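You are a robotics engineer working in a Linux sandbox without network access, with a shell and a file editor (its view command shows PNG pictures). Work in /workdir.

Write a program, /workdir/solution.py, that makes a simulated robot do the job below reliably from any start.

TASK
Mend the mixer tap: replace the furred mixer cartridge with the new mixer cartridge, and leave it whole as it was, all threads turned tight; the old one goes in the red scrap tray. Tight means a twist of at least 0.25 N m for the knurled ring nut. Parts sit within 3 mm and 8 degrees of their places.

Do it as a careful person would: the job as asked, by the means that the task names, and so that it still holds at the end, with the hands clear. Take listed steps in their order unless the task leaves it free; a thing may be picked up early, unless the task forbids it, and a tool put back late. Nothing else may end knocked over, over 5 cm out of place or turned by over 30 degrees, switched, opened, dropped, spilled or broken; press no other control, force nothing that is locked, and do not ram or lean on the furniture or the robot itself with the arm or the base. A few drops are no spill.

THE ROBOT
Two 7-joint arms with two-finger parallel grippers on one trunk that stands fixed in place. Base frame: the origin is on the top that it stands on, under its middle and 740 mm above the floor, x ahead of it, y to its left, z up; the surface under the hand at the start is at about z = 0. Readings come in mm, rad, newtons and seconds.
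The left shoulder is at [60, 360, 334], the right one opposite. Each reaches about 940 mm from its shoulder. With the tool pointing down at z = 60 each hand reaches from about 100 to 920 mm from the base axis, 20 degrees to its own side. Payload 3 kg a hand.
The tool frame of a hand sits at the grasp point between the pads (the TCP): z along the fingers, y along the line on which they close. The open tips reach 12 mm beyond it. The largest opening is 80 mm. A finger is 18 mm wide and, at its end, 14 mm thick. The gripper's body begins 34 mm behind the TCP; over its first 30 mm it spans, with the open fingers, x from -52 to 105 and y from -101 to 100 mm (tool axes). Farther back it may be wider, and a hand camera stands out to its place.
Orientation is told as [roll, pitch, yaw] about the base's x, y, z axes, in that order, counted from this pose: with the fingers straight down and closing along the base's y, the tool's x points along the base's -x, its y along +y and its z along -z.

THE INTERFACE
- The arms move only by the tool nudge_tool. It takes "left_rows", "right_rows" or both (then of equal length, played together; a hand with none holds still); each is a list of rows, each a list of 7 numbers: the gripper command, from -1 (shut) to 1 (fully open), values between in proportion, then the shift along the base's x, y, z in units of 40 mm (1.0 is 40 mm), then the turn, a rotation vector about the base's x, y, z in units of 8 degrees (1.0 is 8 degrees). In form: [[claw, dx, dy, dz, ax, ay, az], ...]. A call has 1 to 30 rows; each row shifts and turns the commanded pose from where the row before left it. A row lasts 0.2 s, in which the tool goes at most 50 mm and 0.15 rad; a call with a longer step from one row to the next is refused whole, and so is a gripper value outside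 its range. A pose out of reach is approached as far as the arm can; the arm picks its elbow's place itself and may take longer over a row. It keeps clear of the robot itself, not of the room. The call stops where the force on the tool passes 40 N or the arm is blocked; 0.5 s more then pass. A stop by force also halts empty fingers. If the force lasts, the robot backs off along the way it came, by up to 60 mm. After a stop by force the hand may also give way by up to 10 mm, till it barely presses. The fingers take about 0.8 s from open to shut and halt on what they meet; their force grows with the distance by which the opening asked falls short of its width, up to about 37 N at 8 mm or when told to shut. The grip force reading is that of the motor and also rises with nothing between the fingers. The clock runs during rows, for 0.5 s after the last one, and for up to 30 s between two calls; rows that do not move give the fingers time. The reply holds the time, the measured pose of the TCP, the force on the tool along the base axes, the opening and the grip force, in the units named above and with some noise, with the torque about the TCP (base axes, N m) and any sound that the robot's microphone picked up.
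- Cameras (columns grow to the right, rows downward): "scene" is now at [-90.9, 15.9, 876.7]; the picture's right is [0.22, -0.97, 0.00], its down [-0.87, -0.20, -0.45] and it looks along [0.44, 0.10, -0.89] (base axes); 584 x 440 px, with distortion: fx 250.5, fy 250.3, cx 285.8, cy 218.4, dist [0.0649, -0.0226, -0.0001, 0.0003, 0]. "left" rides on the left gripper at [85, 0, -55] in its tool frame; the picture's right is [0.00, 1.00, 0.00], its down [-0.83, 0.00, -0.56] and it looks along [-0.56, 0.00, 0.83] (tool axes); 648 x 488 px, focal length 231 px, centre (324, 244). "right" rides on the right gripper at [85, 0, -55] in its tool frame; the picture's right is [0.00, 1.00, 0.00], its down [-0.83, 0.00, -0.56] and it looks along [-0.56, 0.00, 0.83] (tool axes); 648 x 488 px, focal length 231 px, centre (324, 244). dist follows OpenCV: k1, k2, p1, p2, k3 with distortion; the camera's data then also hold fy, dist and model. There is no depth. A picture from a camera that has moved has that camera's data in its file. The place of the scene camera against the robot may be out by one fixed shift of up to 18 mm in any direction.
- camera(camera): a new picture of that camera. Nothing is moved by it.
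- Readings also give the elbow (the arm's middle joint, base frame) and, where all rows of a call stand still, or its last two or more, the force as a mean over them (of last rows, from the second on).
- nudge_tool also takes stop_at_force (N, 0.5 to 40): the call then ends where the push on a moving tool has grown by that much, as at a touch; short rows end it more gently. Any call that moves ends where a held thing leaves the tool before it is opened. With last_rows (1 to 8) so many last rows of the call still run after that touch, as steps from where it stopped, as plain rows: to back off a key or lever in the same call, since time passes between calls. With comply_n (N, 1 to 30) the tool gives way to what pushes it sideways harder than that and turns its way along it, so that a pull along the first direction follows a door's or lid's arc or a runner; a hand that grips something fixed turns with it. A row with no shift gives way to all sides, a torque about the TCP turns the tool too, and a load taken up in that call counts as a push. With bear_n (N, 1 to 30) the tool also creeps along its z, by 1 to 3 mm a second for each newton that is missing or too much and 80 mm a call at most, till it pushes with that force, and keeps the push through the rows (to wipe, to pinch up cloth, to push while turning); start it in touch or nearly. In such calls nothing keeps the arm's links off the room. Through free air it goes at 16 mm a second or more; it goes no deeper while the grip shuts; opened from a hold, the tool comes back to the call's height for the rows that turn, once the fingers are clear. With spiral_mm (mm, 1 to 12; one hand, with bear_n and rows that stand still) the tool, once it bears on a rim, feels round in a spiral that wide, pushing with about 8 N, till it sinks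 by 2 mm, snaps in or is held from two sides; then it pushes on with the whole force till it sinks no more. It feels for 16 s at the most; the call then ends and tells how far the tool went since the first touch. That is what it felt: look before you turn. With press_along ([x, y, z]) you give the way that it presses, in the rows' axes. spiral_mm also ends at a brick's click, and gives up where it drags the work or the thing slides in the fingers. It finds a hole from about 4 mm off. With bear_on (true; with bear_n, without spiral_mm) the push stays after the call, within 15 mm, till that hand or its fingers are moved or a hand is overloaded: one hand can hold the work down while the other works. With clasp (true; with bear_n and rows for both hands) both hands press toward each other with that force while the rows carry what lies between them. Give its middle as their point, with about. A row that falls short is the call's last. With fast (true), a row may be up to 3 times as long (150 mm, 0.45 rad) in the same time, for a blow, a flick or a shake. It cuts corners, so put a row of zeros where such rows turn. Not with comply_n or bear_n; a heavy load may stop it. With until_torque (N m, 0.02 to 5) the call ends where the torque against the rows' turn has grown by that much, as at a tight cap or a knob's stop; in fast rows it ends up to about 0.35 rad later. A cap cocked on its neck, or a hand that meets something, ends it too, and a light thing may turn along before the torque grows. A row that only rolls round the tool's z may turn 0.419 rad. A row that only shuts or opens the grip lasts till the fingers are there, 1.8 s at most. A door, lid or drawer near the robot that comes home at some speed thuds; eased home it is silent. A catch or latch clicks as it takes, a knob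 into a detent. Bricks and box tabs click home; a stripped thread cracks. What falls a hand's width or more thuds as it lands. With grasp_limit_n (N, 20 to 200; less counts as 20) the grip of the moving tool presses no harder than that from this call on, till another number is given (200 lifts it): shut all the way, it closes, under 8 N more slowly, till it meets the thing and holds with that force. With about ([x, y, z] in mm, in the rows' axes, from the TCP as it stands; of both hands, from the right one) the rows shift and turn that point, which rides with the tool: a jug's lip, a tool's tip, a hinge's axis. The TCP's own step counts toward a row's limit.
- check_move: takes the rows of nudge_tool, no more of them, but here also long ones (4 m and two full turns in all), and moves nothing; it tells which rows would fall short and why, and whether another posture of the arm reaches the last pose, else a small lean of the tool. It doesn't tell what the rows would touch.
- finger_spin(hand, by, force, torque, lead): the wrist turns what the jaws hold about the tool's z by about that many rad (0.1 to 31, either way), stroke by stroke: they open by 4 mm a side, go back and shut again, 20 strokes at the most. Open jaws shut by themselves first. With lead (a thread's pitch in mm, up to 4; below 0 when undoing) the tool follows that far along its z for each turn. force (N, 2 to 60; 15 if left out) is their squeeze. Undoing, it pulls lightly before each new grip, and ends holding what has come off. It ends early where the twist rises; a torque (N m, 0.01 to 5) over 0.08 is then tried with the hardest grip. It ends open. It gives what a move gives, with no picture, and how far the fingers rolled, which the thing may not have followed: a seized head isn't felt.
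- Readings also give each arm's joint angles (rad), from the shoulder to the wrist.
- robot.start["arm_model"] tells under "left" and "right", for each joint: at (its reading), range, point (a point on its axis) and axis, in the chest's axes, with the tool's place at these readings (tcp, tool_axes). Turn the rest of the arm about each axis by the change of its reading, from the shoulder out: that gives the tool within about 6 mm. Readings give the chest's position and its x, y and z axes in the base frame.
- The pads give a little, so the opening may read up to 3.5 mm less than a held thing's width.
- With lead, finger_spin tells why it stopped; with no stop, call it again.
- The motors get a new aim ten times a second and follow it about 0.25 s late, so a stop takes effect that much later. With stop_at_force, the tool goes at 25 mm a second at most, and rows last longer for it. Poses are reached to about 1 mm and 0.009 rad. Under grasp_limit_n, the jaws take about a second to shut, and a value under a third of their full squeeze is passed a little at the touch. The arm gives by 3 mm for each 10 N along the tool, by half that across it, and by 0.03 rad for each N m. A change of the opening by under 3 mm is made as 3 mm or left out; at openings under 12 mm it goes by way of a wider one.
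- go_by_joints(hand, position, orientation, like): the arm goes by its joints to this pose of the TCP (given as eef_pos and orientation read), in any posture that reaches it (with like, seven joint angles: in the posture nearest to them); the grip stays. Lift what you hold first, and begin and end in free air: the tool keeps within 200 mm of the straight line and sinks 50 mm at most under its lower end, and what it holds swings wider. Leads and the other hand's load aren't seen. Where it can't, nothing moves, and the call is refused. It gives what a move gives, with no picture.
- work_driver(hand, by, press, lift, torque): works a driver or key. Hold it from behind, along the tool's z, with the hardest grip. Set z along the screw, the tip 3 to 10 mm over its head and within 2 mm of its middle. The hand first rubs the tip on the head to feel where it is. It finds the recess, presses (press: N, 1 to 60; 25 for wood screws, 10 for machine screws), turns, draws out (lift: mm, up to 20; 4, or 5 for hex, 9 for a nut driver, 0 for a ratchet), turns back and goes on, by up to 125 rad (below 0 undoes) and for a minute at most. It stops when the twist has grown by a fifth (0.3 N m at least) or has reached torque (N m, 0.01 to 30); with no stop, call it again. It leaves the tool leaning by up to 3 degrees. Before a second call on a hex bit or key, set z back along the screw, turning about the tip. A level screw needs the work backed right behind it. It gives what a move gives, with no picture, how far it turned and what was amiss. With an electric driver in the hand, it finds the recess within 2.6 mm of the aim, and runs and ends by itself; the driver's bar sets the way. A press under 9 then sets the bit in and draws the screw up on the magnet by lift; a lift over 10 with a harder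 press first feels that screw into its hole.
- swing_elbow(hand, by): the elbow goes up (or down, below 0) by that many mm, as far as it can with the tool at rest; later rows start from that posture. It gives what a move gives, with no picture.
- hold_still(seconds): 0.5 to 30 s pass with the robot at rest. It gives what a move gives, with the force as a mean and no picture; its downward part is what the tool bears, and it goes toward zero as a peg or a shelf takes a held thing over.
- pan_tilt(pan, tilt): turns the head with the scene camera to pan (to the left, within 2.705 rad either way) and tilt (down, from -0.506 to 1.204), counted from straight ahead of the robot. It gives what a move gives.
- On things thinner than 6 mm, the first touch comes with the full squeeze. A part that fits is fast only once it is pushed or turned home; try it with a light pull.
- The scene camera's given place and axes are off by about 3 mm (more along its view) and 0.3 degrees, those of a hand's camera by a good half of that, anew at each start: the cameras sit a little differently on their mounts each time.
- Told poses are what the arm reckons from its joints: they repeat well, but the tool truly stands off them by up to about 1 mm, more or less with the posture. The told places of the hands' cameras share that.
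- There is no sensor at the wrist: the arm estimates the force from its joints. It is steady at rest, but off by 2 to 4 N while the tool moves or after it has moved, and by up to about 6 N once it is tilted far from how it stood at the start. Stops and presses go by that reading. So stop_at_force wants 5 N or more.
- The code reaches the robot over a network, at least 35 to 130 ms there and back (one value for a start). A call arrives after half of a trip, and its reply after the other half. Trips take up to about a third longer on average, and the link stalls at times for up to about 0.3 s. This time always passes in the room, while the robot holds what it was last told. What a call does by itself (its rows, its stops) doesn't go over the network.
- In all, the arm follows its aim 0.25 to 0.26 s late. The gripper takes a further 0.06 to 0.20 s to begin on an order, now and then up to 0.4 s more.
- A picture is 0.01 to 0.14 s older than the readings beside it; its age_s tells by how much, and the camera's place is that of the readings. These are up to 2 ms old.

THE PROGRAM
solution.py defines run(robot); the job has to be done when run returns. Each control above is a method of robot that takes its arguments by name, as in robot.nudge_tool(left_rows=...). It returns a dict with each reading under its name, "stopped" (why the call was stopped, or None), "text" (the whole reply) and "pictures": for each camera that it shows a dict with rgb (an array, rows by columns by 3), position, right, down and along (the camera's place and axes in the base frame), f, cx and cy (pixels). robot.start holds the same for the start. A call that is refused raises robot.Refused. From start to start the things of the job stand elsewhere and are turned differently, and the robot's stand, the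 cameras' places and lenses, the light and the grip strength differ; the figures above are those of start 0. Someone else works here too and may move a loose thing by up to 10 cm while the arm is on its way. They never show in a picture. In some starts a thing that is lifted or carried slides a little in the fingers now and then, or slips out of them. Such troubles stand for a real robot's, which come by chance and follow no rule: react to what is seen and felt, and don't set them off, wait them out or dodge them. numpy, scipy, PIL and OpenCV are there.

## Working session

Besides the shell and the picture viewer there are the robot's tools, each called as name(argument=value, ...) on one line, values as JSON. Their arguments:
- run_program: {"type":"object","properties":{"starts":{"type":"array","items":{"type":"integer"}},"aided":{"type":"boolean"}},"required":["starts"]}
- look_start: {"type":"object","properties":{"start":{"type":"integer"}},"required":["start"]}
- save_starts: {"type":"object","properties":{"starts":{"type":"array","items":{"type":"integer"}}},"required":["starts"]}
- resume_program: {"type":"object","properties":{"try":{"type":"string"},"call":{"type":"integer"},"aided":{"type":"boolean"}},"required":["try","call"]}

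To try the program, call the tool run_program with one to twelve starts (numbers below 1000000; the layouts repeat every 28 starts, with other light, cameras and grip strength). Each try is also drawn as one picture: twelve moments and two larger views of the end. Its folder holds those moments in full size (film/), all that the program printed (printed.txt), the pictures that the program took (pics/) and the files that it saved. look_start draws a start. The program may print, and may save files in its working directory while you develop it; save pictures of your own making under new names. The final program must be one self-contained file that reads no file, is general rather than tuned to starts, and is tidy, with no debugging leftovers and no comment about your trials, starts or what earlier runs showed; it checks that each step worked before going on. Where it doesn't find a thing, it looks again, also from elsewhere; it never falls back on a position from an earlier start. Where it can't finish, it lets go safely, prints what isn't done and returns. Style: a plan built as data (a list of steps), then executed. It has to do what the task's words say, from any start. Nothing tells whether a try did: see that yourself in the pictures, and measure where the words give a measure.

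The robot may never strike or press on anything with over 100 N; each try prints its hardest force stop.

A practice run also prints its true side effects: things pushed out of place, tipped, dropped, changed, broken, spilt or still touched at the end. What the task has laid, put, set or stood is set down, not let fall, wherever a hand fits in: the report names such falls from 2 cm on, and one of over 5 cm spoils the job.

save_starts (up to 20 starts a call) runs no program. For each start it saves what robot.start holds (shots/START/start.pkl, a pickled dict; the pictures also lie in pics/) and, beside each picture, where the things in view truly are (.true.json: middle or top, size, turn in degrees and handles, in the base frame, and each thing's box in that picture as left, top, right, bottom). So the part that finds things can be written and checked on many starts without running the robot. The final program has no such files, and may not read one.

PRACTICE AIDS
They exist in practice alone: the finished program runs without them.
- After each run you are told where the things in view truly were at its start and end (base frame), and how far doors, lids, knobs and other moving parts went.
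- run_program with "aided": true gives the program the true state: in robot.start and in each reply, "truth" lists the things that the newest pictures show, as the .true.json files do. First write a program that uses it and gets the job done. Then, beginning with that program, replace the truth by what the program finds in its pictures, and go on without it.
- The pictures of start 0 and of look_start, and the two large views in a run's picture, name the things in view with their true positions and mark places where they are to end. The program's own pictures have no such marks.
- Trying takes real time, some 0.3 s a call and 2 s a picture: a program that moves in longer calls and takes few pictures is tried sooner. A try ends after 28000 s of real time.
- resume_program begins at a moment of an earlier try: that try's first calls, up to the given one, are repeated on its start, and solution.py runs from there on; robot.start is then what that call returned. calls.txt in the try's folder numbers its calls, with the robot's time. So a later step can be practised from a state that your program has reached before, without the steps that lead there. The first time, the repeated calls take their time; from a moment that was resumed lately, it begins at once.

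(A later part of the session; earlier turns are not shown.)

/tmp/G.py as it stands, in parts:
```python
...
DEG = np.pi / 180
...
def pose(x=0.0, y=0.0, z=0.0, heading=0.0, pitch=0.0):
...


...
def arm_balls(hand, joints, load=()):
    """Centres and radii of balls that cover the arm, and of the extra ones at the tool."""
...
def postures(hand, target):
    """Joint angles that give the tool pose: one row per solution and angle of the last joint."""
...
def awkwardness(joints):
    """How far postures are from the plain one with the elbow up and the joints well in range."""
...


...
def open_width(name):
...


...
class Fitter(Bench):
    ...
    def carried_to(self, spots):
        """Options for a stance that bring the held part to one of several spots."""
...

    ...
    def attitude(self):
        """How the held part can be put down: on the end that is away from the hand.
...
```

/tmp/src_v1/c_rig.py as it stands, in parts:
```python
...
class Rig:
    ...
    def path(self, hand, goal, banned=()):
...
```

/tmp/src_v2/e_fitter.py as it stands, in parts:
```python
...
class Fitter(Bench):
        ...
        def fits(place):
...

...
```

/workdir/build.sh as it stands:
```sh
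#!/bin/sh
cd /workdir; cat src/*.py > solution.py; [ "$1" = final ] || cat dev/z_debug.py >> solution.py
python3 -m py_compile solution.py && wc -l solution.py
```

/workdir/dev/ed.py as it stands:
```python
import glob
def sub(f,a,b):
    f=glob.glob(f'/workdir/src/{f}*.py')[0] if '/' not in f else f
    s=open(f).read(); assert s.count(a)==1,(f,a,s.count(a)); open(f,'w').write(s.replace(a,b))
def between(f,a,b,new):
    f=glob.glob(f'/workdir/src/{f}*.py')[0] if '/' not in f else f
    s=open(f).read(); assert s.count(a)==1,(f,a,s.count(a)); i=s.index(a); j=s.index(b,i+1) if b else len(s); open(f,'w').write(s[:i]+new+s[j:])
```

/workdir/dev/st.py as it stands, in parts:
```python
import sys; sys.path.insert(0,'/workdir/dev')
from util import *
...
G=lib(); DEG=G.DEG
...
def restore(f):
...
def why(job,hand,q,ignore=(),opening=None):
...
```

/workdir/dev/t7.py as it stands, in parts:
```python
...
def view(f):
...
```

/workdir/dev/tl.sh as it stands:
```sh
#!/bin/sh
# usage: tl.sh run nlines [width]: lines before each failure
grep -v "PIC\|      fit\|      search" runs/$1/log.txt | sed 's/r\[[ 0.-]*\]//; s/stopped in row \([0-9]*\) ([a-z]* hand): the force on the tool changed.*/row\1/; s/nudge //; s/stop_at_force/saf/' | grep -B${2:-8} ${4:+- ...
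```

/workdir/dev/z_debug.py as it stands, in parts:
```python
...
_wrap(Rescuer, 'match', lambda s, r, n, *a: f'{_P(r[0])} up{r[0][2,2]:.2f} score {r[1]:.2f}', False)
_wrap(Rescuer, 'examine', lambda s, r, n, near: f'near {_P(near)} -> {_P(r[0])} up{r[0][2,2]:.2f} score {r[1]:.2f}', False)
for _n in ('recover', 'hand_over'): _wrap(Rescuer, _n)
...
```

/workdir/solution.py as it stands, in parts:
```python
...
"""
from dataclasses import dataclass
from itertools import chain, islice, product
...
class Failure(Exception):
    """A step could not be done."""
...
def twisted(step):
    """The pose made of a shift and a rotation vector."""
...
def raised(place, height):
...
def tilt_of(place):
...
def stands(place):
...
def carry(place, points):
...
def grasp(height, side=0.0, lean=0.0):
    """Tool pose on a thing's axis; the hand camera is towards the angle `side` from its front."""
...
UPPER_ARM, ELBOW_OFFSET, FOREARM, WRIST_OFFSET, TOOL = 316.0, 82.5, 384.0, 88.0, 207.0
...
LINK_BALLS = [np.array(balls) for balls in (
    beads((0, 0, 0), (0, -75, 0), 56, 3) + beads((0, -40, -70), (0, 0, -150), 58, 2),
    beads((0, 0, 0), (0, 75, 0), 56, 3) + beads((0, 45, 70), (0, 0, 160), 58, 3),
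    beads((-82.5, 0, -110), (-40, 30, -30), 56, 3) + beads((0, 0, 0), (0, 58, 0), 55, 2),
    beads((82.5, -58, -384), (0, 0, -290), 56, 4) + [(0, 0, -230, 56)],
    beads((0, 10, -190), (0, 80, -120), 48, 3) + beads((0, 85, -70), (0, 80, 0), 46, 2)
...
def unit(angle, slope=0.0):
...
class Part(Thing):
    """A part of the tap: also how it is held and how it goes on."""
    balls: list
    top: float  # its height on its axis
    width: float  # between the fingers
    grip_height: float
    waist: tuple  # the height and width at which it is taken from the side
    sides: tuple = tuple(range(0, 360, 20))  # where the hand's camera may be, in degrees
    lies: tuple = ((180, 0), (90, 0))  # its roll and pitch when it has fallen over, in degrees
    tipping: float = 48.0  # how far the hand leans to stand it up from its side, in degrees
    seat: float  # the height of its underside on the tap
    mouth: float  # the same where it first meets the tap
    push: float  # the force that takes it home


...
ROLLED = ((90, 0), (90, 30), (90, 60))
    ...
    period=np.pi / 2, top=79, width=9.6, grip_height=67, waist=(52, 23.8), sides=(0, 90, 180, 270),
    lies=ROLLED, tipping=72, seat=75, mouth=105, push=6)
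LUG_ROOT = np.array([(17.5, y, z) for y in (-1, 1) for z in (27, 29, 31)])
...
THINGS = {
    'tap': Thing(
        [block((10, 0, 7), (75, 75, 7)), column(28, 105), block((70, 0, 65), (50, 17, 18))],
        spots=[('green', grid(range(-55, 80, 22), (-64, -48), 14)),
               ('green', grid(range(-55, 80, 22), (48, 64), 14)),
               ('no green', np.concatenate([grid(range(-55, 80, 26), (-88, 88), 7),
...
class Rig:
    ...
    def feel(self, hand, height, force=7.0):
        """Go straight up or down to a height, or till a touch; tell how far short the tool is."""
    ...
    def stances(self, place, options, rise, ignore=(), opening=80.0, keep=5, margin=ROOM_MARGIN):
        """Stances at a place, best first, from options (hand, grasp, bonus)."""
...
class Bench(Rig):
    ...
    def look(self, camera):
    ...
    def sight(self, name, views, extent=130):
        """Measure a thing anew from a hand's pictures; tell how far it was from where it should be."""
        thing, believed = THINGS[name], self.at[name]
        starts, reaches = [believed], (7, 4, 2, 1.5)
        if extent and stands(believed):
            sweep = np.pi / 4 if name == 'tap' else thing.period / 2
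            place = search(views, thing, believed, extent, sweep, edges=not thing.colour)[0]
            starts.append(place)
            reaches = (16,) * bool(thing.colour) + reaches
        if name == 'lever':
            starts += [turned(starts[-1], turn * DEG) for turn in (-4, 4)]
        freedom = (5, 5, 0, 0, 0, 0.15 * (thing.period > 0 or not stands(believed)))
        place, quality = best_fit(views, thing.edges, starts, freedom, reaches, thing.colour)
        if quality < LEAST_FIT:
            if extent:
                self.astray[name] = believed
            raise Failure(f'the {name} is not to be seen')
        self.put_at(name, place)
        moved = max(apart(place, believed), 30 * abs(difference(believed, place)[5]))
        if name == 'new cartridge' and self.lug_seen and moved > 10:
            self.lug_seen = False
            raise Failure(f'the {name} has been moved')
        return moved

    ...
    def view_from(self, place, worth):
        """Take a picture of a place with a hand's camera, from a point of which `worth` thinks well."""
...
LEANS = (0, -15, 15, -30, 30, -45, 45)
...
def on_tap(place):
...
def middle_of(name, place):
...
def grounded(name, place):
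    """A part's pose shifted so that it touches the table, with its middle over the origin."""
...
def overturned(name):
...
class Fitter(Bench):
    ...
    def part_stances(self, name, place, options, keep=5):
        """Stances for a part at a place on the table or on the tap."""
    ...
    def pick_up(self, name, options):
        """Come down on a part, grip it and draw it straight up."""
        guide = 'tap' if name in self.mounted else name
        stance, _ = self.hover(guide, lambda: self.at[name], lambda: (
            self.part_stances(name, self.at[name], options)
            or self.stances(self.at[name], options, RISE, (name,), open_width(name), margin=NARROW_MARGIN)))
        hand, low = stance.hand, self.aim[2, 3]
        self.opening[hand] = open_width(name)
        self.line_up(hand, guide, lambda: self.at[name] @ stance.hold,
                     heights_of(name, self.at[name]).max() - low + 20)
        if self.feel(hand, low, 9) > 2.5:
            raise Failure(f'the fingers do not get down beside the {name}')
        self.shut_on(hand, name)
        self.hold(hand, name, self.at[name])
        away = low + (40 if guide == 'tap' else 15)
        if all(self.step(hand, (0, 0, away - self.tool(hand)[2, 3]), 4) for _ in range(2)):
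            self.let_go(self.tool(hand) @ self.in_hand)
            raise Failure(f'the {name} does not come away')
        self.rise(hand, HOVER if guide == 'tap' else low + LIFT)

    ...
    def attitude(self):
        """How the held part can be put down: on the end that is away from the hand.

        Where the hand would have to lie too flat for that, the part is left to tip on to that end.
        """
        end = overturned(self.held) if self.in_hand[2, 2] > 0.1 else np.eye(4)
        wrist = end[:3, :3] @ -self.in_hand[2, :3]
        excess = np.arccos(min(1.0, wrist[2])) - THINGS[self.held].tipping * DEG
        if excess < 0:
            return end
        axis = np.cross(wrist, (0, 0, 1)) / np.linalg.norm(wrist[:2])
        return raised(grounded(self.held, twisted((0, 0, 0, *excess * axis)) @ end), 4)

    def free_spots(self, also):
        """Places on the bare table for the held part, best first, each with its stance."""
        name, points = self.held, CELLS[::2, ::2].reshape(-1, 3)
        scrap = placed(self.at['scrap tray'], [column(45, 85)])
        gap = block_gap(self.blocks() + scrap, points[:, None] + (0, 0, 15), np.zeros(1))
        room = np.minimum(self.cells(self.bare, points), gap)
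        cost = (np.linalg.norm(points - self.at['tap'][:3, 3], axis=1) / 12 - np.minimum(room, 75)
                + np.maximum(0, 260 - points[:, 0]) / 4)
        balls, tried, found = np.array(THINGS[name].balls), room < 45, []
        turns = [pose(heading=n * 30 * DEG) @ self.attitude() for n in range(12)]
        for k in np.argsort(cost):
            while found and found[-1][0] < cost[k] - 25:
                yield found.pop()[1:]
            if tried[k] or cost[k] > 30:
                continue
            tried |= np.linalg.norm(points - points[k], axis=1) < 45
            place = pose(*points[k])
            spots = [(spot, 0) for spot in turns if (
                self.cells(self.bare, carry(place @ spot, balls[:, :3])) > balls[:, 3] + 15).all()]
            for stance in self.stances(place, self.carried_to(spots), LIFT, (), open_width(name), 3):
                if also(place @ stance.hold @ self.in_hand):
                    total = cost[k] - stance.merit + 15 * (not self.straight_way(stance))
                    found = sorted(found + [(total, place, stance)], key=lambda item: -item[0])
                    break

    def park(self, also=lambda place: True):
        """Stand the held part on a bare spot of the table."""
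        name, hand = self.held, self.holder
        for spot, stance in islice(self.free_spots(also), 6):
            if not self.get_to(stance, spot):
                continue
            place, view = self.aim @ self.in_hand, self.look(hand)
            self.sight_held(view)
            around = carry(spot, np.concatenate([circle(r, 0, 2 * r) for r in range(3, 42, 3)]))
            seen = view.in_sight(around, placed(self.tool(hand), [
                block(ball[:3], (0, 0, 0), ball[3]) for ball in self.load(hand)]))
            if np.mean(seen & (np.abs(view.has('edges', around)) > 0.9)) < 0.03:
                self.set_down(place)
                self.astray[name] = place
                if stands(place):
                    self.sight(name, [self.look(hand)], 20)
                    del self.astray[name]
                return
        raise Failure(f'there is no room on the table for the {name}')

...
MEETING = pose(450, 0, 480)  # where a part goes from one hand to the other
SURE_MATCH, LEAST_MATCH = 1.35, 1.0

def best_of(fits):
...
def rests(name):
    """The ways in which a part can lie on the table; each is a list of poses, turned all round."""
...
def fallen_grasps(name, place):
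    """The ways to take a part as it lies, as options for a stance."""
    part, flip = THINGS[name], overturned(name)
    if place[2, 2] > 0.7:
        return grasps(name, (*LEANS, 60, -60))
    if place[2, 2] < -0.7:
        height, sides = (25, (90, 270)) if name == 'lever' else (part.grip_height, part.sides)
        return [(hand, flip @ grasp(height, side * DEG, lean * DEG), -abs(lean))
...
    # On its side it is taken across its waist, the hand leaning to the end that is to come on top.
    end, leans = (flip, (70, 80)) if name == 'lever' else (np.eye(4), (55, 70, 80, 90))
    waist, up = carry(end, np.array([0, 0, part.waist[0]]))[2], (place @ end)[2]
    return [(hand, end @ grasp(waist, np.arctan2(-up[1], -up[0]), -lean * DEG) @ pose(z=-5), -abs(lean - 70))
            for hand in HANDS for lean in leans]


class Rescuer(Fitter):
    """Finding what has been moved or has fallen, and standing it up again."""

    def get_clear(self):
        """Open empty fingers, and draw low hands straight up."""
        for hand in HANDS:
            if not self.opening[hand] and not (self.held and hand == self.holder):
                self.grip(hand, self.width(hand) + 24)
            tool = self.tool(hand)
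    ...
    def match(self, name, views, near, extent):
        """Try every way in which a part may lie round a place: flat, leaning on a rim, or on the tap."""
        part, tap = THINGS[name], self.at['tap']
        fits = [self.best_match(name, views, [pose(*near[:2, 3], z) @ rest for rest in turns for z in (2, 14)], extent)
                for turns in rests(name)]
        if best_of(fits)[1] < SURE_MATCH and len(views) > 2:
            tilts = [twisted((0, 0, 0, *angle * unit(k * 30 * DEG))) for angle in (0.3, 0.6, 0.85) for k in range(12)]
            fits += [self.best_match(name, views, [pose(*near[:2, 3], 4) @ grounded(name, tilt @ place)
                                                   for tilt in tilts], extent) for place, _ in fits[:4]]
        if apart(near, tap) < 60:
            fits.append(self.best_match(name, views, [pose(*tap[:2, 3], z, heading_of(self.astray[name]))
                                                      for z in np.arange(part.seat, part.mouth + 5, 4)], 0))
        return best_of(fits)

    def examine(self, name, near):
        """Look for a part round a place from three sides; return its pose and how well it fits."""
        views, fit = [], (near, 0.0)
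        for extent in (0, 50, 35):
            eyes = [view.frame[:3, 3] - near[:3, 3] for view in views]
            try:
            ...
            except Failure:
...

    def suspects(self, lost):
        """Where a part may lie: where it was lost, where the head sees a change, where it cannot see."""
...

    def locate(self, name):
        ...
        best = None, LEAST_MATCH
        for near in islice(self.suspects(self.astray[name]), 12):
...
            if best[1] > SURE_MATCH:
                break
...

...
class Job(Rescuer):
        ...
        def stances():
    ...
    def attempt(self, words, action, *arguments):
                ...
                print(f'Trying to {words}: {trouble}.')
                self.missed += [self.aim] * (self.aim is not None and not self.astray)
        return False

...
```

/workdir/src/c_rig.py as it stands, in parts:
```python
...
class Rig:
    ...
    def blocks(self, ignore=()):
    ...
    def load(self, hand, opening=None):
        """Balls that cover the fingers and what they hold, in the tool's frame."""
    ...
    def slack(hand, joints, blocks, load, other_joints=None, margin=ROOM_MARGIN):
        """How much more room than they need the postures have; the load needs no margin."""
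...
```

```bash
cd /workdir; for r in 0 3 16 11 4 22 17; do echo "== $r"; grep "INDUCED\|examine\|FAILED\|>> hand_over" runs/035_start$r/log.txt | cut -c1-135 | uniq | head -$([ $r = 0 -o $r = 22 ] && echo 22 || echo 8); done
```

```text
== 0
#41 INDUCED DROP lever at [219.1, 85.0, 215.3]
FAILED Failure('the lever has left the fingers') ['lay_aside:1817', 'park:1478', 'get_to:1074', 'reach:1061', 'push_on:857', 'step:850'
    examine near [219.0 85.0 0.0 h0.0 t0.0] -> [245.7 37.9 -0.3 h114.3 t0.4] up1.00 score 1.71 31.0s
#203 INDUCED DROP old cartridge at [193.2, 35.4, 194.6]
FAILED Failure('the old cartridge has left the fingers') ['scrap:1823', 'hover:1356', 'approach:1084', 'get_to:1074', 'reach:1061', 'pu
    examine near [192.8 35.6 0.0 h0.0 t0.0] -> [221.8 63.0 19.9 h-126.4 t89.7] up-0.00 score 0.81 12.6s
    examine near [190.0 40.0 0.0 h0.0 t0.0] -> [157.8 116.6 36.8 h52.9 t71.4] up-0.32 score 0.89 40.9s
    examine near [250.0 100.0 0.0 h0.0 t0.0] -> [187.2 60.3 14.4 h47.1 t59.1] up0.51 score 1.53 40.2s
FAILED Failure('no arm can get there') ['recover:1751', 'pick_up:1406', 'hover:1356', 'approach:1086']
    examine near [187.2 60.3 0.0 h0.0 t0.0] -> [187.3 60.4 13.9 h54.1 t58.4] up0.52 score 1.58 39.9s
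FAILED Failure('no arm can get there') ['recover:1751', 'pick_up:1406', 'hover:1356', 'approach:1086']
    examine near [187.3 60.4 0.0 h0.0 t0.0] -> [194.0 81.1 20.3 h-26.3 t88.4] up-0.03 score 0.87 15.2s
    examine near [190.0 60.0 0.0 h0.0 t0.0] -> [222.9 53.6 22.8 h-108.9 t84.1] up-0.10 score 0.87 13.2s
    examine near [170.0 0.0 0.0 h0.0 t0.0] -> [148.6 42.6 27.7 h-0.1 t87.7] up0.04 score 0.85 13.6s
    examine near [240.0 110.0 0.0 h0.0 t0.0] -> [186.4 55.0 17.1 h54.4 t61.2] up0.48 score 1.10 35.4s
    examine near [290.0 10.0 0.0 h0.0 t0.0] -> [250.1 -38.5 18.4 h105.6 t88.7] up0.02 score 0.69 9.8s
    examine near [170.0 -120.0 0.0 h0.0 t0.0] -> [124.5 -107.7 10.0 h31.8 t82.8] up0.13 score 0.67 13.2s
    examine near [230.0 -130.0 0.0 h0.0 t0.0] -> [175.1 -163.4 14.8 h122.9 t88.8] up-0.02 score 0.64 12.2s
    examine near [290.0 -120.0 0.0 h0.0 t0.0] -> [242.2 -115.6 28.9 h46.5 t88.1] up0.03 score 0.64 13.2s
    examine near [480.0 -160.0 0.0 h0.0 t0.0] -> [472.4 -77.2 39.2 h-58.3 t82.7] up-0.13 score 0.68 11.0s
    examine near [290.0 -50.0 0.0 h0.0 t0.0] -> [274.8 33.1 18.5 h-67.0 t89.4] up0.01 score 0.86 13.1s
    examine near [130.0 140.0 0.0 h0.0 t0.0] -> [75.1 175.7 26.9 h-14.3 t85.6] up-0.08 score 0.89 14.5s
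== 3
#43 INDUCED DROP lever at [122.2, 190.9, 215.0]
FAILED Failure('the lever has left the fingers') ['lay_aside:1817', 'park:1478', 'get_to:1074', 'reach:1061', 'push_on:857', 'step:850'
    examine near [122.0 191.0 70.0 h0.0 t0.0] -> [55.1 180.0 41.7 h154.1 t72.6] up0.30 score 1.08 51.8s
    examine near [190.0 190.0 0.0 h0.0 t0.0] -> [217.8 208.8 29.5 h-174.2 t4.1] up-1.00 score 1.65 33.2s
FAILED Failure('no arm can get there') ['recover:1751', 'pick_up:1406', 'hover:1356', 'approach:1086']
    examine near [217.8 208.8 0.0 h0.0 t0.0] -> [217.8 208.6 29.6 h163.9 t3.5] up-1.00 score 1.64 34.5s
FAILED Failure('no arm can get there') ['recover:1751', 'pick_up:1406', 'hover:1356', 'approach:1086']
    examine near [217.8 208.6 0.0 h0.0 t0.0] -> [217.9 208.9 29.8 h157.3 t4.1] up-1.00 score 1.62 35.5s
== 16
#42 INDUCED DROP lever at [153.0, 191.1, 214.9]
FAILED Failure('the lever has left the fingers') ['lay_aside:1817', 'park:1478', 'get_to:1074', 'reach:1061', 'push_on:857', 'step:850'
    examine near [152.9 190.9 70.0 h0.0 t0.0] -> [126.6 124.1 28.5 h21.8 t87.4] up0.05 score 1.03 48.4s
    examine near [190.0 120.0 0.0 h0.0 t0.0] -> [222.6 117.2 24.4 h-71.3 t89.7] up-0.00 score 1.65 33.5s
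    examine near [374.8 -149.1 0.0 h0.0 t0.0] -> [387.8 -152.4 31.2 h-74.9 t5.3] up-1.00 score 1.11 47.4s
    examine near [380.0 -150.0 0.0 h0.0 t0.0] -> [383.8 -153.1 30.3 h-84.9 t7.4] up-0.99 score 1.19 45.3s
    examine near [370.0 -90.0 0.0 h0.0 t0.0] -> [387.1 -152.7 31.3 h-126.1 t2.9] up-1.00 score 1.43 35.2s
>> hand_over
== 11
#66 INDUCED DROP ring at [224.8, -67.7, 192.9]
FAILED Failure('the ring has left the fingers') ['lay_aside:1817', 'park:1478', 'get_to:1074', 'reach:1061', 'push_on:857', 'step:850',
    examine near [225.1 -67.6 70.0 h0.0 t0.0] -> [224.2 -66.2 13.7 h44.0 t1.8] up1.00 score 1.84 30.6s
FAILED Failure('there is no room on the table for the ring') ['recover:1754', 'park:1492']
== 4
#47 INDUCED DROP lever at [204.2, -56.8, 214.3]
FAILED Failure('the lever has left the fingers') ['lay_aside:1817', 'park:1478', 'get_to:1074', 'reach:1061', 'push_on:857', 'step:850'
    examine near [204.1 -56.8 0.0 h0.0 t0.0] -> [200.9 -55.2 14.3 h-64.4 t0.9] up1.00 score 1.60 34.4s
#129 INDUCED DROP shroud at [243.5, -83.7, 186.0]
FAILED Failure('the shroud has left the fingers') ['lay_aside:1817', 'park:1478', 'get_to:1074', 'reach:1061', 'push_on:857', 'step:850
    examine near [243.5 -83.7 0.0 h0.0 t0.0] -> [189.4 -66.8 45.4 h-90.7 t4.0] up-1.00 score 1.42 13.6s
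FAILED Failure('the shroud is not to be seen') ['recover:1751', 'pick_up:1411', 'line_up:1372', 'sight:1197']
    examine near [189.4 -66.8 0.0 h0.0 t0.0] -> [189.5 -66.7 44.6 h-108.3 t6.0] up-0.99 score 1.40 13.5s
== 22
#61 INDUCED DROP ring at [514.6, 26.8, 215.2]
FAILED Failure('the ring has left the fingers') ['lay_aside:1817', 'park:1478', 'get_to:1074', 'reach:1061', 'push_on:857', 'step:850',
    examine near [514.3 26.6 70.0 h0.0 t0.0] -> [557.7 45.5 26.0 h-49.9 t79.8] up0.18 score 0.81 14.1s
    examine near [560.0 -110.0 0.0 h0.0 t0.0] -> [561.1 -124.8 -0.1 h-20.2 t0.5] up1.00 score 1.80 28.8s
#116 INDUCED DROP shroud at [598.2, -45.0, 171.1]
FAILED Failure('the shroud has left the fingers') ['lay_aside:1817', 'park:1478', 'get_to:1074', 'reach:1061', 'push_on:857', 'step:850
    examine near [598.5 -45.4 0.0 h0.0 t0.0] -> [557.3 4.6 43.6 h-35.4 t88.9] up-0.02 score 0.81 7.1s
    examine near [590.0 160.0 0.0 h0.0 t0.0] -> [558.9 96.1 40.6 h-33.5 t53.3] up-0.60 score 0.82 22.1s
    examine near [680.0 200.0 0.0 h0.0 t0.0] -> [705.0 250.4 31.0 h77.8 t88.5] up-0.03 score 0.83 5.6s
    examine near [610.0 10.0 0.0 h0.0 t0.0] -> [576.5 58.3 34.2 h68.5 t81.4] up-0.15 score 0.82 7.3s
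    examine near [570.0 -110.0 0.0 h0.0 t0.0] -> [529.7 -70.1 28.8 h175.4 t87.7] up0.04 score 0.57 5.9s
    examine near [550.0 20.0 0.0 h0.0 t0.0] -> [542.2 11.3 39.8 h149.0 t66.8] up-0.39 score 1.03 20.2s
    examine near [670.0 0.0 0.0 h0.0 t0.0] -> [737.6 6.3 27.8 h-89.2 t85.6] up0.08 score 0.84 21.1s
    examine near [600.0 70.0 0.0 h0.0 t0.0] -> [548.7 18.8 43.3 h165.9 t89.3] up-0.01 score 0.79 24.3s
    examine near [660.0 60.0 0.0 h0.0 t0.0] -> [708.4 57.1 40.6 h-91.1 t89.0] up0.02 score 0.86 7.3s
    examine near [540.0 80.0 0.0 h0.0 t0.0] -> [544.6 21.8 35.4 h118.5 t84.2] up0.10 score 1.00 25.4s
    examine near [730.0 0.0 0.0 h0.0 t0.0] -> [716.0 67.0 45.5 h93.6 t89.8] up0.00 score 0.86 20.4s
    examine near [470.0 50.0 0.0 h0.0 t0.0] -> [462.7 105.1 39.3 h45.1 t89.6] up-0.01 score 0.68 8.2s
FAILED Failure('no arm can get there') ['recover:1751', 'pick_up:1406', 'hover:1356', 'approach:1086']
    examine near [542.2 11.3 70.0 h0.0 t0.0] -> [594.2 45.2 48.2 h-17.6 t89.4] up-0.01 score 1.09 23.3s
    examine near [680.0 200.0 0.0 h0.0 t0.0] -> [674.0 194.4 41.2 h-150.6 t89.1] up0.02 score 0.69 6.0s
    examine near [590.0 160.0 0.0 h0.0 t0.0] -> [551.1 129.4 28.3 h8.3 t51.2] up0.63 score 0.80 20.5s
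== 17
#44 INDUCED DROP lever at [541.1, 17.3, 115.6]
FAILED Failure('the lever has left the fingers') ['lay_aside:1817', 'park:1478', 'get_to:1074', 'reach:1061', 'push_on:857', 'step:850'
    examine near [541.1 16.9 0.0 h0.0 t0.0] -> [543.3 21.1 -0.6 h-50.4 t0.7] up1.00 score 1.58 35.1s
#77 INDUCED DROP ring at [450.4, -104.1, 176.5]
FAILED Failure('the ring has left the fingers') ['lay_aside:1817', 'park:1478', 'get_to:1074', 'reach:1061', 'push_on:857', 'step:850',
    examine near [450.6 -104.0 0.0 h0.0 t0.0] -> [474.6 -97.1 33.0 h54.1 t69.4] up-0.35 score 0.71 13.6s
    examine near [540.0 -20.0 0.0 h0.0 t0.0] -> [480.1 -42.3 29.1 h28.8 t85.5] up-0.08 score 0.85 12.5s
    examine near [370.0 -280.0 0.0 h0.0 t0.0] -> [364.3 -294.1 10.8 h64.4 t36.6] up0.80 score 1.97 27.0s
```

```bash
cd /workdir; dev/tl.sh 035_start17 7 190 3 | tail -18; cat > /tmp/t.py <<'EOF'
import sys; sys.path.insert(0,'dev')
from st import *
import glob
for run in ('035_start16','035_start11'):
    f=sorted(glob.glob(f'runs/{run}/state*.pkl'),key=lambda f:int(f.split('state')[1][:-4]))[-1]
    job=restore(f); job.missed=[]; print(job.in_hand, job.attitude())
    for P in (G.pose(400,-100),G.pose(400,0)):
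      out=[]
      for hand,hold,b in job.carried_to([(G.pose(heading=n*30*DEG)@job.attitude(),0) for n in range(12)]):
            J=G.postures(hand,P@hold)
            if not len(J): continue
            J=J[np.argsort(G.awkwardness(J))[:120:3]]
            s=job.slack(hand,J,job.blocks(),job.load(hand,47)); C,R=G.arm_balls(hand,J[s.argmax()]); hh=C[0,:,2]-R
            out.append(f'{s.max():.0f}/{hh[G.SHOULDER_BALLS:].argmin()+G.SHOULDER_BALLS}')
      print(out)
EOF
OMP_NUM_THREADS=1 python3 /tmp/t.py
```

```text
--
#72 l g47 d[-0.36 0.02 -0.12] r[ 0.18 -0.04 -0.06] n1 -> t146.6 p[390.4 -78. 157.4] o[ -0.11 0.06 -124.9 ] F[1.2 0.1 0.3] M-0.19 w46.9 
#73 l g47 d[ 0. 0. -17.4] n5 saf=9 -> t148.1 p[390.3 -77.9 139.2] o[ -0.11 0.06 -124.9 ] F[1.8 0.5 1.2] M-0.15 w46.9 
#74 l g0 d[0. 0. 0.] n1 -> t149.3 p[390.3 -77.9 139.2] o[ -0.11 0.06 -124.9 ] F[1.7 0.4 1.2] M-0.16 w22.6 
#75 l g0 d[ 0. 0. 40.8] n11 -> t152.0 p[390.4 -78.4 180.3] o[ -0.11 0.06 -124.9 ] F[ 1.6 0.4 -0.6] M-0.22 w22.6 
#76 l g0 d[ 0. 0. 34.7] n2 -> t152.9 p[389.7 -77.9 214.8] o[ -0.23 0.17 -124.9 ] F[1.5 0.8 0.9] M-0.22 w22.6 
>> park
#77 INDUCED DROP ring at [450.4, -104.1, 176.5]
FAILED Failure('the ring has left the fingers') ['lay_aside:1817', 'park:1478', 'get_to:1074', 'reach:1061', 'push_on:857', 'step:850', 'call:817']
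--
 sight [362.9 -297.0 10.8 h63.9 t36.6] moved 1.2 ERR ring: -4.1 -3.0 9.8 -7.1 tilt 38 0.1s
#124 r g47 d[-0.41 0.2 0.5 ] r[-0.07 -0.05 -0.5 ] n1 -> t284.5 p[ 373.7 -295. 45.2] o[ 18.11 -11.8 35.7 ] F[ 1.8 -1.6 0.9] M-0.15 w46.9 
#125 r g47 d[-0.41 0.26 0.44] r[-0.07 -0.05 -0.5 ] n1 -> t285.2 p[ 372.7 -295.1 46.3] o[ 18.11 -11.8 35.18] F[ 1.5 -0.7 0.2] M-0.24 w46.9 
#126 r g47 d[ 0.19 0.32 -0.22] r[-0.07 -0.05 -0.19] n1 -> t285.9 p[ 372.9 -294.3 46.2] o[ 17.59 -11.8 34.84] F[ 0.2 -0.6 0.3] M-0.14 w46.9 
#127 r g47 d[ 0.07 -0.16 -0.16] r[0.18 0.12 0.08] n1 -> t286.7 p[ 372.9 -294.4 46.2] o[ 17.65 -11.8 34.89] F[ 0.3 -0.5 0.2] M-0.14 w46.9 
#128 r g47 d[ 0. 0. -21.33] n6 saf=9 -> t288.5 p[ 373.2 -294.3 30. ] o[ 17.48 -11.92 34.89] F[ 0.8 -0.2 2.5] M-0.05 w46.9 STOP row6
#129 r g47 d[ 0. 0. -5.13] n2 saf=9 -> t289.6 p[ 373.7 -295. 29.3] o[ 17.48 -11.92 34.89] F[ 0.7 -1.2 1.9] M-0.04 w46.9 STOP row2
FAILED Failure('the fingers do not get down beside the ring') ['recover:1751', 'pick_up:1414']
[[ 0.66 -0.56 -0.5   7.67]
 [-0.64 -0.77  0.01 -0.03]
 [-0.39  0.32 -0.87 13.67]
 [ 0.    0.    0.    1.  ]] [[1. 0. 0. 0.]
 [0. 1. 0. 0.]
 [0. 0. 1. 0.]
 [0. 0. 0. 1.]]
['-11/46', '-14/46', '-31/46', '-46/46', '-38/46', '-31/46', '-29/46', '-32/46', '-11/46', '-11/46', '-11/46', '-11/46']
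['-82/46', '-78/46', '-66/46', '-69/46', '-73/46', '-82/46', '-48/46', '-28/46', '-28/46', '-29/46', '-31/46', '-39/46']
[[ 0.87 -0.01 -0.5   8.07]
 [-0.   -1.    0.01 -0.03]
 [-0.5  -0.   -0.87 13.63]
 [ 0.    0.    0.    1.  ]] [[1. 0. 0. 0.]
 [0. 1. 0. 0.]
 [0. 0. 1. 0.]
 [0. 0. 0. 1.]]
['-10/46', '-11/46', '-15/46', '-27/46', '-21/46', '-41/46', '-10/46', '-12/46', '-10/46', '-10/46', '-10/46', '-10/46']
['-10/46', '-10/46', '-10/46', '-10/46', '-10/46', '-19/46', '-14/46', '-42/46', '-35/46', '-10/46', '-15/46', '-18/46']
```

```bash
cd /workdir; for r in runs/034_* runs/035_*; do echo $r $(stat -c %y $r/solution.py | cut -c12-19) $(stat -c %y $r/log.txt | cut -c12-19) $(stat -c %y $r/pics/000_scene.png | cut -c12-19); done; ls -l --time-style=full-iso solution.py; cat > /tmp/e1.py <<'EOF'
import sys; sys.path.insert(0,'/workdir/dev')
from ed import *
between('e_','''        """How the held part can be put down''','''    def free_spots''','''        """How the held part can be put down: on the end that is away from the hand.

        Where the hand would then lie too low, the part is tilted and left to tip on to that end.
        """
        place = end = overturned(self.held) if self.in_hand[2, 2] > 0.1 else np.eye(4)
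        axis = unit(np.arctan2(*(end[:2, :3] @ self.in_hand[2, :3])[::-1]) + np.pi / 2)
        balls = np.vstack([LINK_BALLS[-1], (0, 0, -TOOL, 105)])
        for tilt in np.arange(8, 90, 4) * DEG:
            if (carry(place @ np.linalg.inv(self.in_hand), balls[:, :3])[:, 2] - balls[:, 3]).min() > 9:
                break
            place = raised(grounded(self.held, twisted((0, 0, 0, *tilt * axis)) @ end), 4)
        return place

''')
sub('b1','''    tipping: float = 48.0  # how far the hand leans to stand it up from its side, in degrees
''','')
sub('b1','lies=ROLLED, tipping=72, ','lies=ROLLED, ')
sub('e_','''                self.astray[name] = place
                if stands(place):
                    self.sight(name, [self.look(hand)], 20)
                    del self.astray[name]
                return
''','''                self.astray.pop(name, None)
                if not stands(place):
                    self.astray[name] = place
                return self.sight(name, [self.look(hand)], 20)
''')
sub('d_','''        thing, believed = THINGS[name], self.at[name]
        starts''','''        if name in self.astray:
            return 0.0
        thing, believed = THINGS[name], self.at[name]
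        starts''')
sub('d_','''        if extent and stands(believed):''','''        if extent:''')
sub('d_','''(thing.period > 0 or not stands(believed))''','''(thing.period > 0)''')
sub('d_','''        """Measure a thing anew from a hand's pictures; tell how far it was from where it should be."""
''','''        """Measure a thing anew from a hand's pictures; tell how far it was from where it should be.

        A fallen part is left alone: one picture does not tell how it lies.
        """
''')
sub('e_','''        if self.feel(hand, low, 9) > 2.5:
            raise Failure(f'the fingers do not get down beside the {name}')
        self.shut_on''','''        if self.feel(hand, low, 9) > (8 if name in self.astray else 2.5):
            raise Failure(f'the fingers do not get down beside the {name}')
        self.shut_on''')
sub('g_','''[self.aim] * (self.aim is not None and not self.astray)''','''[self.aim] * (self.aim is not None)''')
sub('f_','SURE_MATCH, LEAST_MATCH = 1.35, 1.0','SURE_MATCH, LEAST_MATCH = 1.35, 1.08')
between('f_','''    if place[2, 2] < -0.7:''','''class Rescuer''','''    if place[2, 2] < -0.7:
        height, sides = part.grip_height, part.sides
        if name == 'lever':
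            height, sides = 25, [middle + k * 20 for middle in (90, 270) for k in range(-3, 4)]
        return [(hand, flip @ grasp(height, side * DEG, lean * DEG), -abs(lean) - 20 * abs(np.cos(side * DEG)))
                for hand in HANDS for side in sides for lean in LEANS]
    # On its side it is taken across its waist, the hand leaning to the end that is to come on top.
    end, leans = (flip, (70, 80)) if name == 'lever' else (np.eye(4), (40, 55, 70, 80, 90))
    waist, up = carry(end, np.array([0, 0, part.waist[0]]))[2], (place @ end)[2]
    return [(hand, end @ grasp(waist, np.arctan2(-up[1], -up[0]) + roll * DEG, -lean * DEG) @ pose(z=-5, heading=turn),
             -abs(lean - 70) - 2 * abs(roll) - 25 * turn)
            for hand, lean, roll, turn in product(HANDS, leans, (0, -20, 20)[:1 + 2 * (name != 'lever')], (0, np.pi))]


''')
sub('f_','''        if best_of(fits)[1] < SURE_MATCH and len(views) > 2:''','''        if best_of(fits)[1] < SURE_MATCH:''')
between('f_','''    def examine(self, name, near):''','''    def suspects(''','''    def examine(self, name, near, extent):
        """Look for a part round a place from three sides; return its pose and how well it fits."""
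        views = []
        for _ in range(3):
            eyes = [view.frame[:3, 3] - near[:3, 3] for view in views]
            with suppress(Failure):
                views.append(self.view_from(near, lambda eye: 1 + min(
                    [np.linalg.norm(eye - other) for other in eyes] + [200]) / 3))
        return self.match(name, views, near, extent) if len(views) > 1 else (near, 0.0)

''')
sub('f_','''            best = best_of([best, self.examine(name, near)])
''','''            fit = self.examine(name, near, 50)
            if LEAST_MATCH - 0.1 < fit[1] < SURE_MATCH:
                fit = self.examine(name, pose(*middle_of(name, fit[0])[:2], 70 * on_tap(fit[0])), 25)
            best = best_of([best, fit])
''')
sub('f_','islice(self.suspects(self.astray[name]), 12)','islice(self.suspects(self.astray[name]), 10)')
sub('a_','from dataclasses','from contextlib import suppress\nfrom dataclasses')
sub('/workdir/dev/z_debug.py','lambda s, r, n, near:','lambda s, r, n, near, e:')
EOF
python3 /tmp/e1.py; cat > /tmp/t.py <<'EOF'
import sys; sys.path.insert(0,'dev')
from st import *
import glob
for run in ('035_start16','035_start11'):
    f=sorted(glob.glob(f'runs/{run}/state*.pkl'),key=lambda f:int(f.split('state')[1][:-4]))[-1]
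    job=restore(f); job.missed=[]; print(G.tilt_of(job.attitude())/DEG, next(job.free_spots(lambda p:True))[0][:3,3])
for name in G.STACK:
    job.held=name
    for k,rest in enumerate(G.rests(name)):
        if k<3:
            o=G.fallen_grasps(name,rest[0]); o=sorted(o,key=lambda o:-o[2]); out=[]
            for h,hold,b in (o[0],o[len(o)//3],o[-1]):
                job.in_hand=np.linalg.inv(hold); A=job.attitude(); out.append(f'{b:.0f}: part {np.degrees(np.arccos(A[2,2])):.0f} tool {G.tilt_of(A@hold)/DEG:.0f}')
            print(name,k,out)
job=restore('runs/035_start3/state8.pkl'); job.missed=[]; P=job.at['lever']; print([round(s.merit) for s in job.part_stances('lever',P,G.fallen_grasps('lever',P))])
job=restore('runs/035_start0/state3.pkl'); job.missed=[]; n='old cartridge'; P=job.at[n]; print([round(s.merit) for s in job.stances(P,G.fallen_grasps(n,P),110,(n,),48,margin=1)])
EOF
OMP_NUM_THREADS=1 python3 /tmp/t.py
```

```text
runs/034_start1 21:06:29 21:17:40 00:00:00
runs/034_start13 21:06:28 21:35:42 00:00:00
runs/034_start15 21:06:30 21:33:10 00:00:00
runs/034_start23 21:06:59 21:35:16 00:00:00
runs/034_start7 21:07:01 21:30:26 00:00:00
runs/034_start9 21:06:30 21:32:29 00:00:00
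runs/035_start0 21:39:45 22:27:21 00:00:00
runs/035_start11 21:39:44 21:48:00 00:00:00
runs/035_start16 21:40:17 22:01:51 00:00:00
runs/035_start17 21:40:16 22:02:53 00:00:00
runs/035_start18 21:39:45 22:06:10 00:00:00
runs/035_start22 21:40:15 22:43:03 00:00:00
runs/035_start3 21:40:16 21:57:23 00:00:00
runs/035_start4 21:39:45 21:59:43 00:00:00
-rw-r--r-- 1 agent agent 104184 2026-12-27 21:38:35.212155861 +0000 solution.py
8.000000000000027 [280. 130.   0.]
8.000000000000027 [400.  70.   0.]
old cartridge 0 ['0: part 0 tool 0', '-35: part 0 tool 15', '-80: part 0 tool 60']
old cartridge 1 ['0: part 0 tool 70', '-55: part 0 tool 55', '-149: part 0 tool 40']
old cartridge 2 ['0: part 0 tool 70', '-55: part 0 tool 55', '-149: part 0 tool 40']
nut 0 ['0: part 0 tool 0', '-30: part 0 tool 30', '-60: part 8 tool 52']
nut 1 ['-3: part 180 tool 0', '-33: part 180 tool 30', '-65: part 164 tool 29']
nut 2 ['0: part 16 tool 54', '-55: part 8 tool 47', '-149: part 16 tool 24']
shroud 0 ['0: part 0 tool 0', '-30: part 0 tool 30', '-60: part 0 tool 60']
shroud 1 ['-3: part 180 tool 0', '-33: part 180 tool 30', '-65: part 168 tool 33']
shroud 2 ['0: part 12 tool 58', '-55: part 8 tool 47', '-149: part 12 tool 28']
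ring 0 ['0: part 0 tool 0', '-30: part 0 tool 30', '-60: part 8 tool 52']
ring 1 ['0: part 24 tool 46', '-55: part 8 tool 47', '-149: part 16 tool 24']
ring 2 ['0: part 24 tool 46', '-55: part 8 tool 47', '-149: part 16 tool 24']
lever 0 ['0: part 0 tool 0', '-30: part 0 tool 30', '-60: part 8 tool 52']
lever 1 ['-0: part 180 tool 0', '-28: part 180 tool 15', '-62: part 172 tool 37']
lever 2 ['0: part 172 tool 62', '-10: part 168 tool 68', '-89: part 136 tool 36']
[-45, -51, -57, -69, -69]
[]
```

```bash
cd /workdir; cat > /tmp/t.py <<'EOF'
import sys; sys.path.insert(0,'dev')
from st import *
job=restore('runs/035_start0/state3.pkl'); job.missed=[]; name='old cartridge'; P=job.at[name]; out=[]; print(P)
for hand,hold,b in G.fallen_grasps(name,P):
    J=G.postures(hand,P@hold)
    if not len(J): continue
    J=J[np.argsort(G.awkwardness(J))[:120:3]]
    s=job.slack(hand,J,job.blocks((name,)),job.load(hand,G.open_width(name)),None,1); out.append((s.max(),hand,hold,J[s.argmax()]))
for s,hand,hold,q in sorted(out,key=lambda o:-o[0])[:8]:
    print(f'{s:.0f}',hand,(P@hold)[:3,2],hold[2,3],why(job,hand,q,(name,),G.open_width(name)))
EOF
OMP_NUM_THREADS=1 python3 /tmp/t.py; grep -n "PIC" runs/035_start0/log.txt | sed -n '40,46p' | cut -c1-60;  grep "examine\|>> pick_up\|get_to\|FAILED" runs/035_start0/log.txt | grep -A12 "130.0 140.0" | cut -c1-140; H=110 S=2 python3 dev/pv.py runs/035_start0 "scrap tray" 212 216 220 224
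```

```text
[[  0.31  -0.42   0.85 187.21]
 [  0.69   0.72   0.11  60.35]
 [ -0.66   0.55   0.51  14.38]
 [  0.     0.     0.     1.  ]]
-1 left [-0.07 -0.01 -1.  ] 54.86788218175523 arm-66/0 lever-1/49 tap9/36 scrap tray19/47
-1 right [-0.07 -0.01 -1.  ] 54.86788218175523 lever-1/49 tap9/32 scrap tray19/47 leaflet58/46
-1 left [-0.07 -0.01 -1.  ] 54.86788218175523 arm-65/0 lever-1/47 tap9/32 scrap tray19/49
-1 right [-0.07 -0.01 -1.  ] 54.86788218175523 lever-1/47 tap9/36 scrap tray19/49 trunk57/46
-1 right [-0.32 -0.04 -0.94] 55.83022221559489 lever-1/47 scrap tray19/49 tap21/47 trunk23/19
-1 left [-0.32 -0.04 -0.94] 55.83022221559489 arm-52/0 lever-1/49 scrap tray19/47 tap21/49
-1 left [-0.32 -0.04 -0.94] 55.83022221559489 arm-98/0 lever-1/47 scrap tray19/49 tap21/47
-1 right [-0.32 -0.04 -0.94] 55.83022221559489 lever-1/49 scrap tray19/47 tap21/49 leaflet35/46
1643:#248 PIC right tap(160,160,0,h-165,t0) new c(211,414,4,
1992:#252 PIC right tap(160,160,0,h-165,t0) new c(211,414,4,
1995:#255 PIC right tap(160,160,0,h-165,t0) new c(211,414,4,
2175:#258 PIC right tap(160,160,0,h-165,t0) new c(211,414,4,
2522:#261 PIC right tap(160,160,0,h-165,t0) new c(211,414,4,
2525:#264 PIC right tap(160,160,0,h-165,t0) new c(211,414,4,
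2709:#270 PIC scene tap(160,160,0,h-165,t0) new c(211,414,4,
    get_to True right side -60 lean 0 merit 96 at [130.0 140.0 0.0 h0.0 t0.0] 0.1s
    get_to True right side -150 lean 0 merit 89 at [130.0 140.0 0.0 h0.0 t0.0] 0.1s
    examine near [130.0 140.0 0.0 h0.0 t0.0] -> [75.1 175.7 26.9 h-14.3 t85.6] up-0.08 score 0.89 14.5s
    get_to True left side 30 lean 0 merit 100 at [410.0 -180.0 0.0 h0.0 t0.0] 0.1s
    get_to True left side 150 lean 0 merit 96 at [410.0 -180.0 0.0 h0.0 t0.0] 6.6s
    examine near [410.0 -180.0 0.0 h0.0 t0.0] -> [443.4 -149.8 14.6 h15.1 t2.0] up1.00 score 0.58 20.5s
>> pick_up old cartridge
    get_to True right side -42 lean 55 merit -52 at [186.4 55.0 17.1 h54.4 t61.2] 0.2s
    get_to True right side 137 lean 55 merit 22 at [320.0 -190.0 0.0 h0.0 t0.0] 0.7s
>> pick_up old cartridge
    get_to True left side 180 lean 0 merit 47 at [319.2 -189.4 0.0 h-175.1 t0.0] 0.1s
    get_to True left side 0 lean 0 merit 34 at [217.1 -53.5 0.0 h-5.3 t0.0] 0.1s
    get_to True right side -30 lean 25 merit 74 at [207.3 403.3 4.0 h0.0 t0.0] 0.1s
    get_to True left side 30 lean 25 merit 9 at [211.6 413.1 4.0 h1.1 t0.0] 0.1s
>> pick_up new cartridge
```

View /workdir/m0.png

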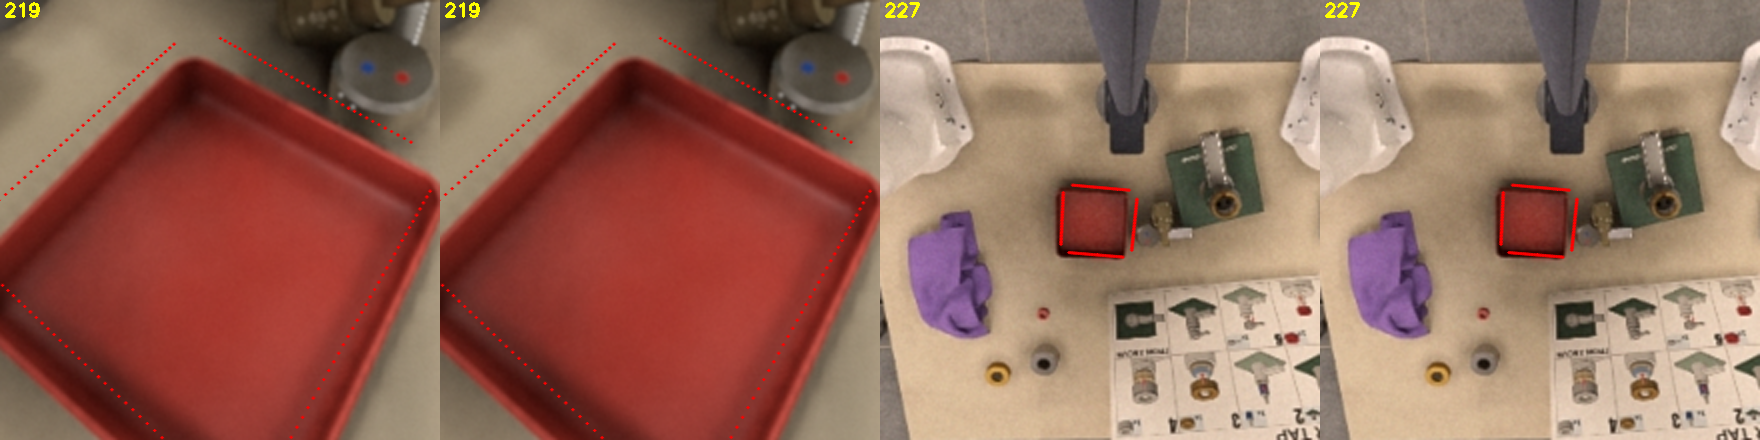

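```bash
cd /workdir; ./build.sh
```

```text
2073 solution.py
```

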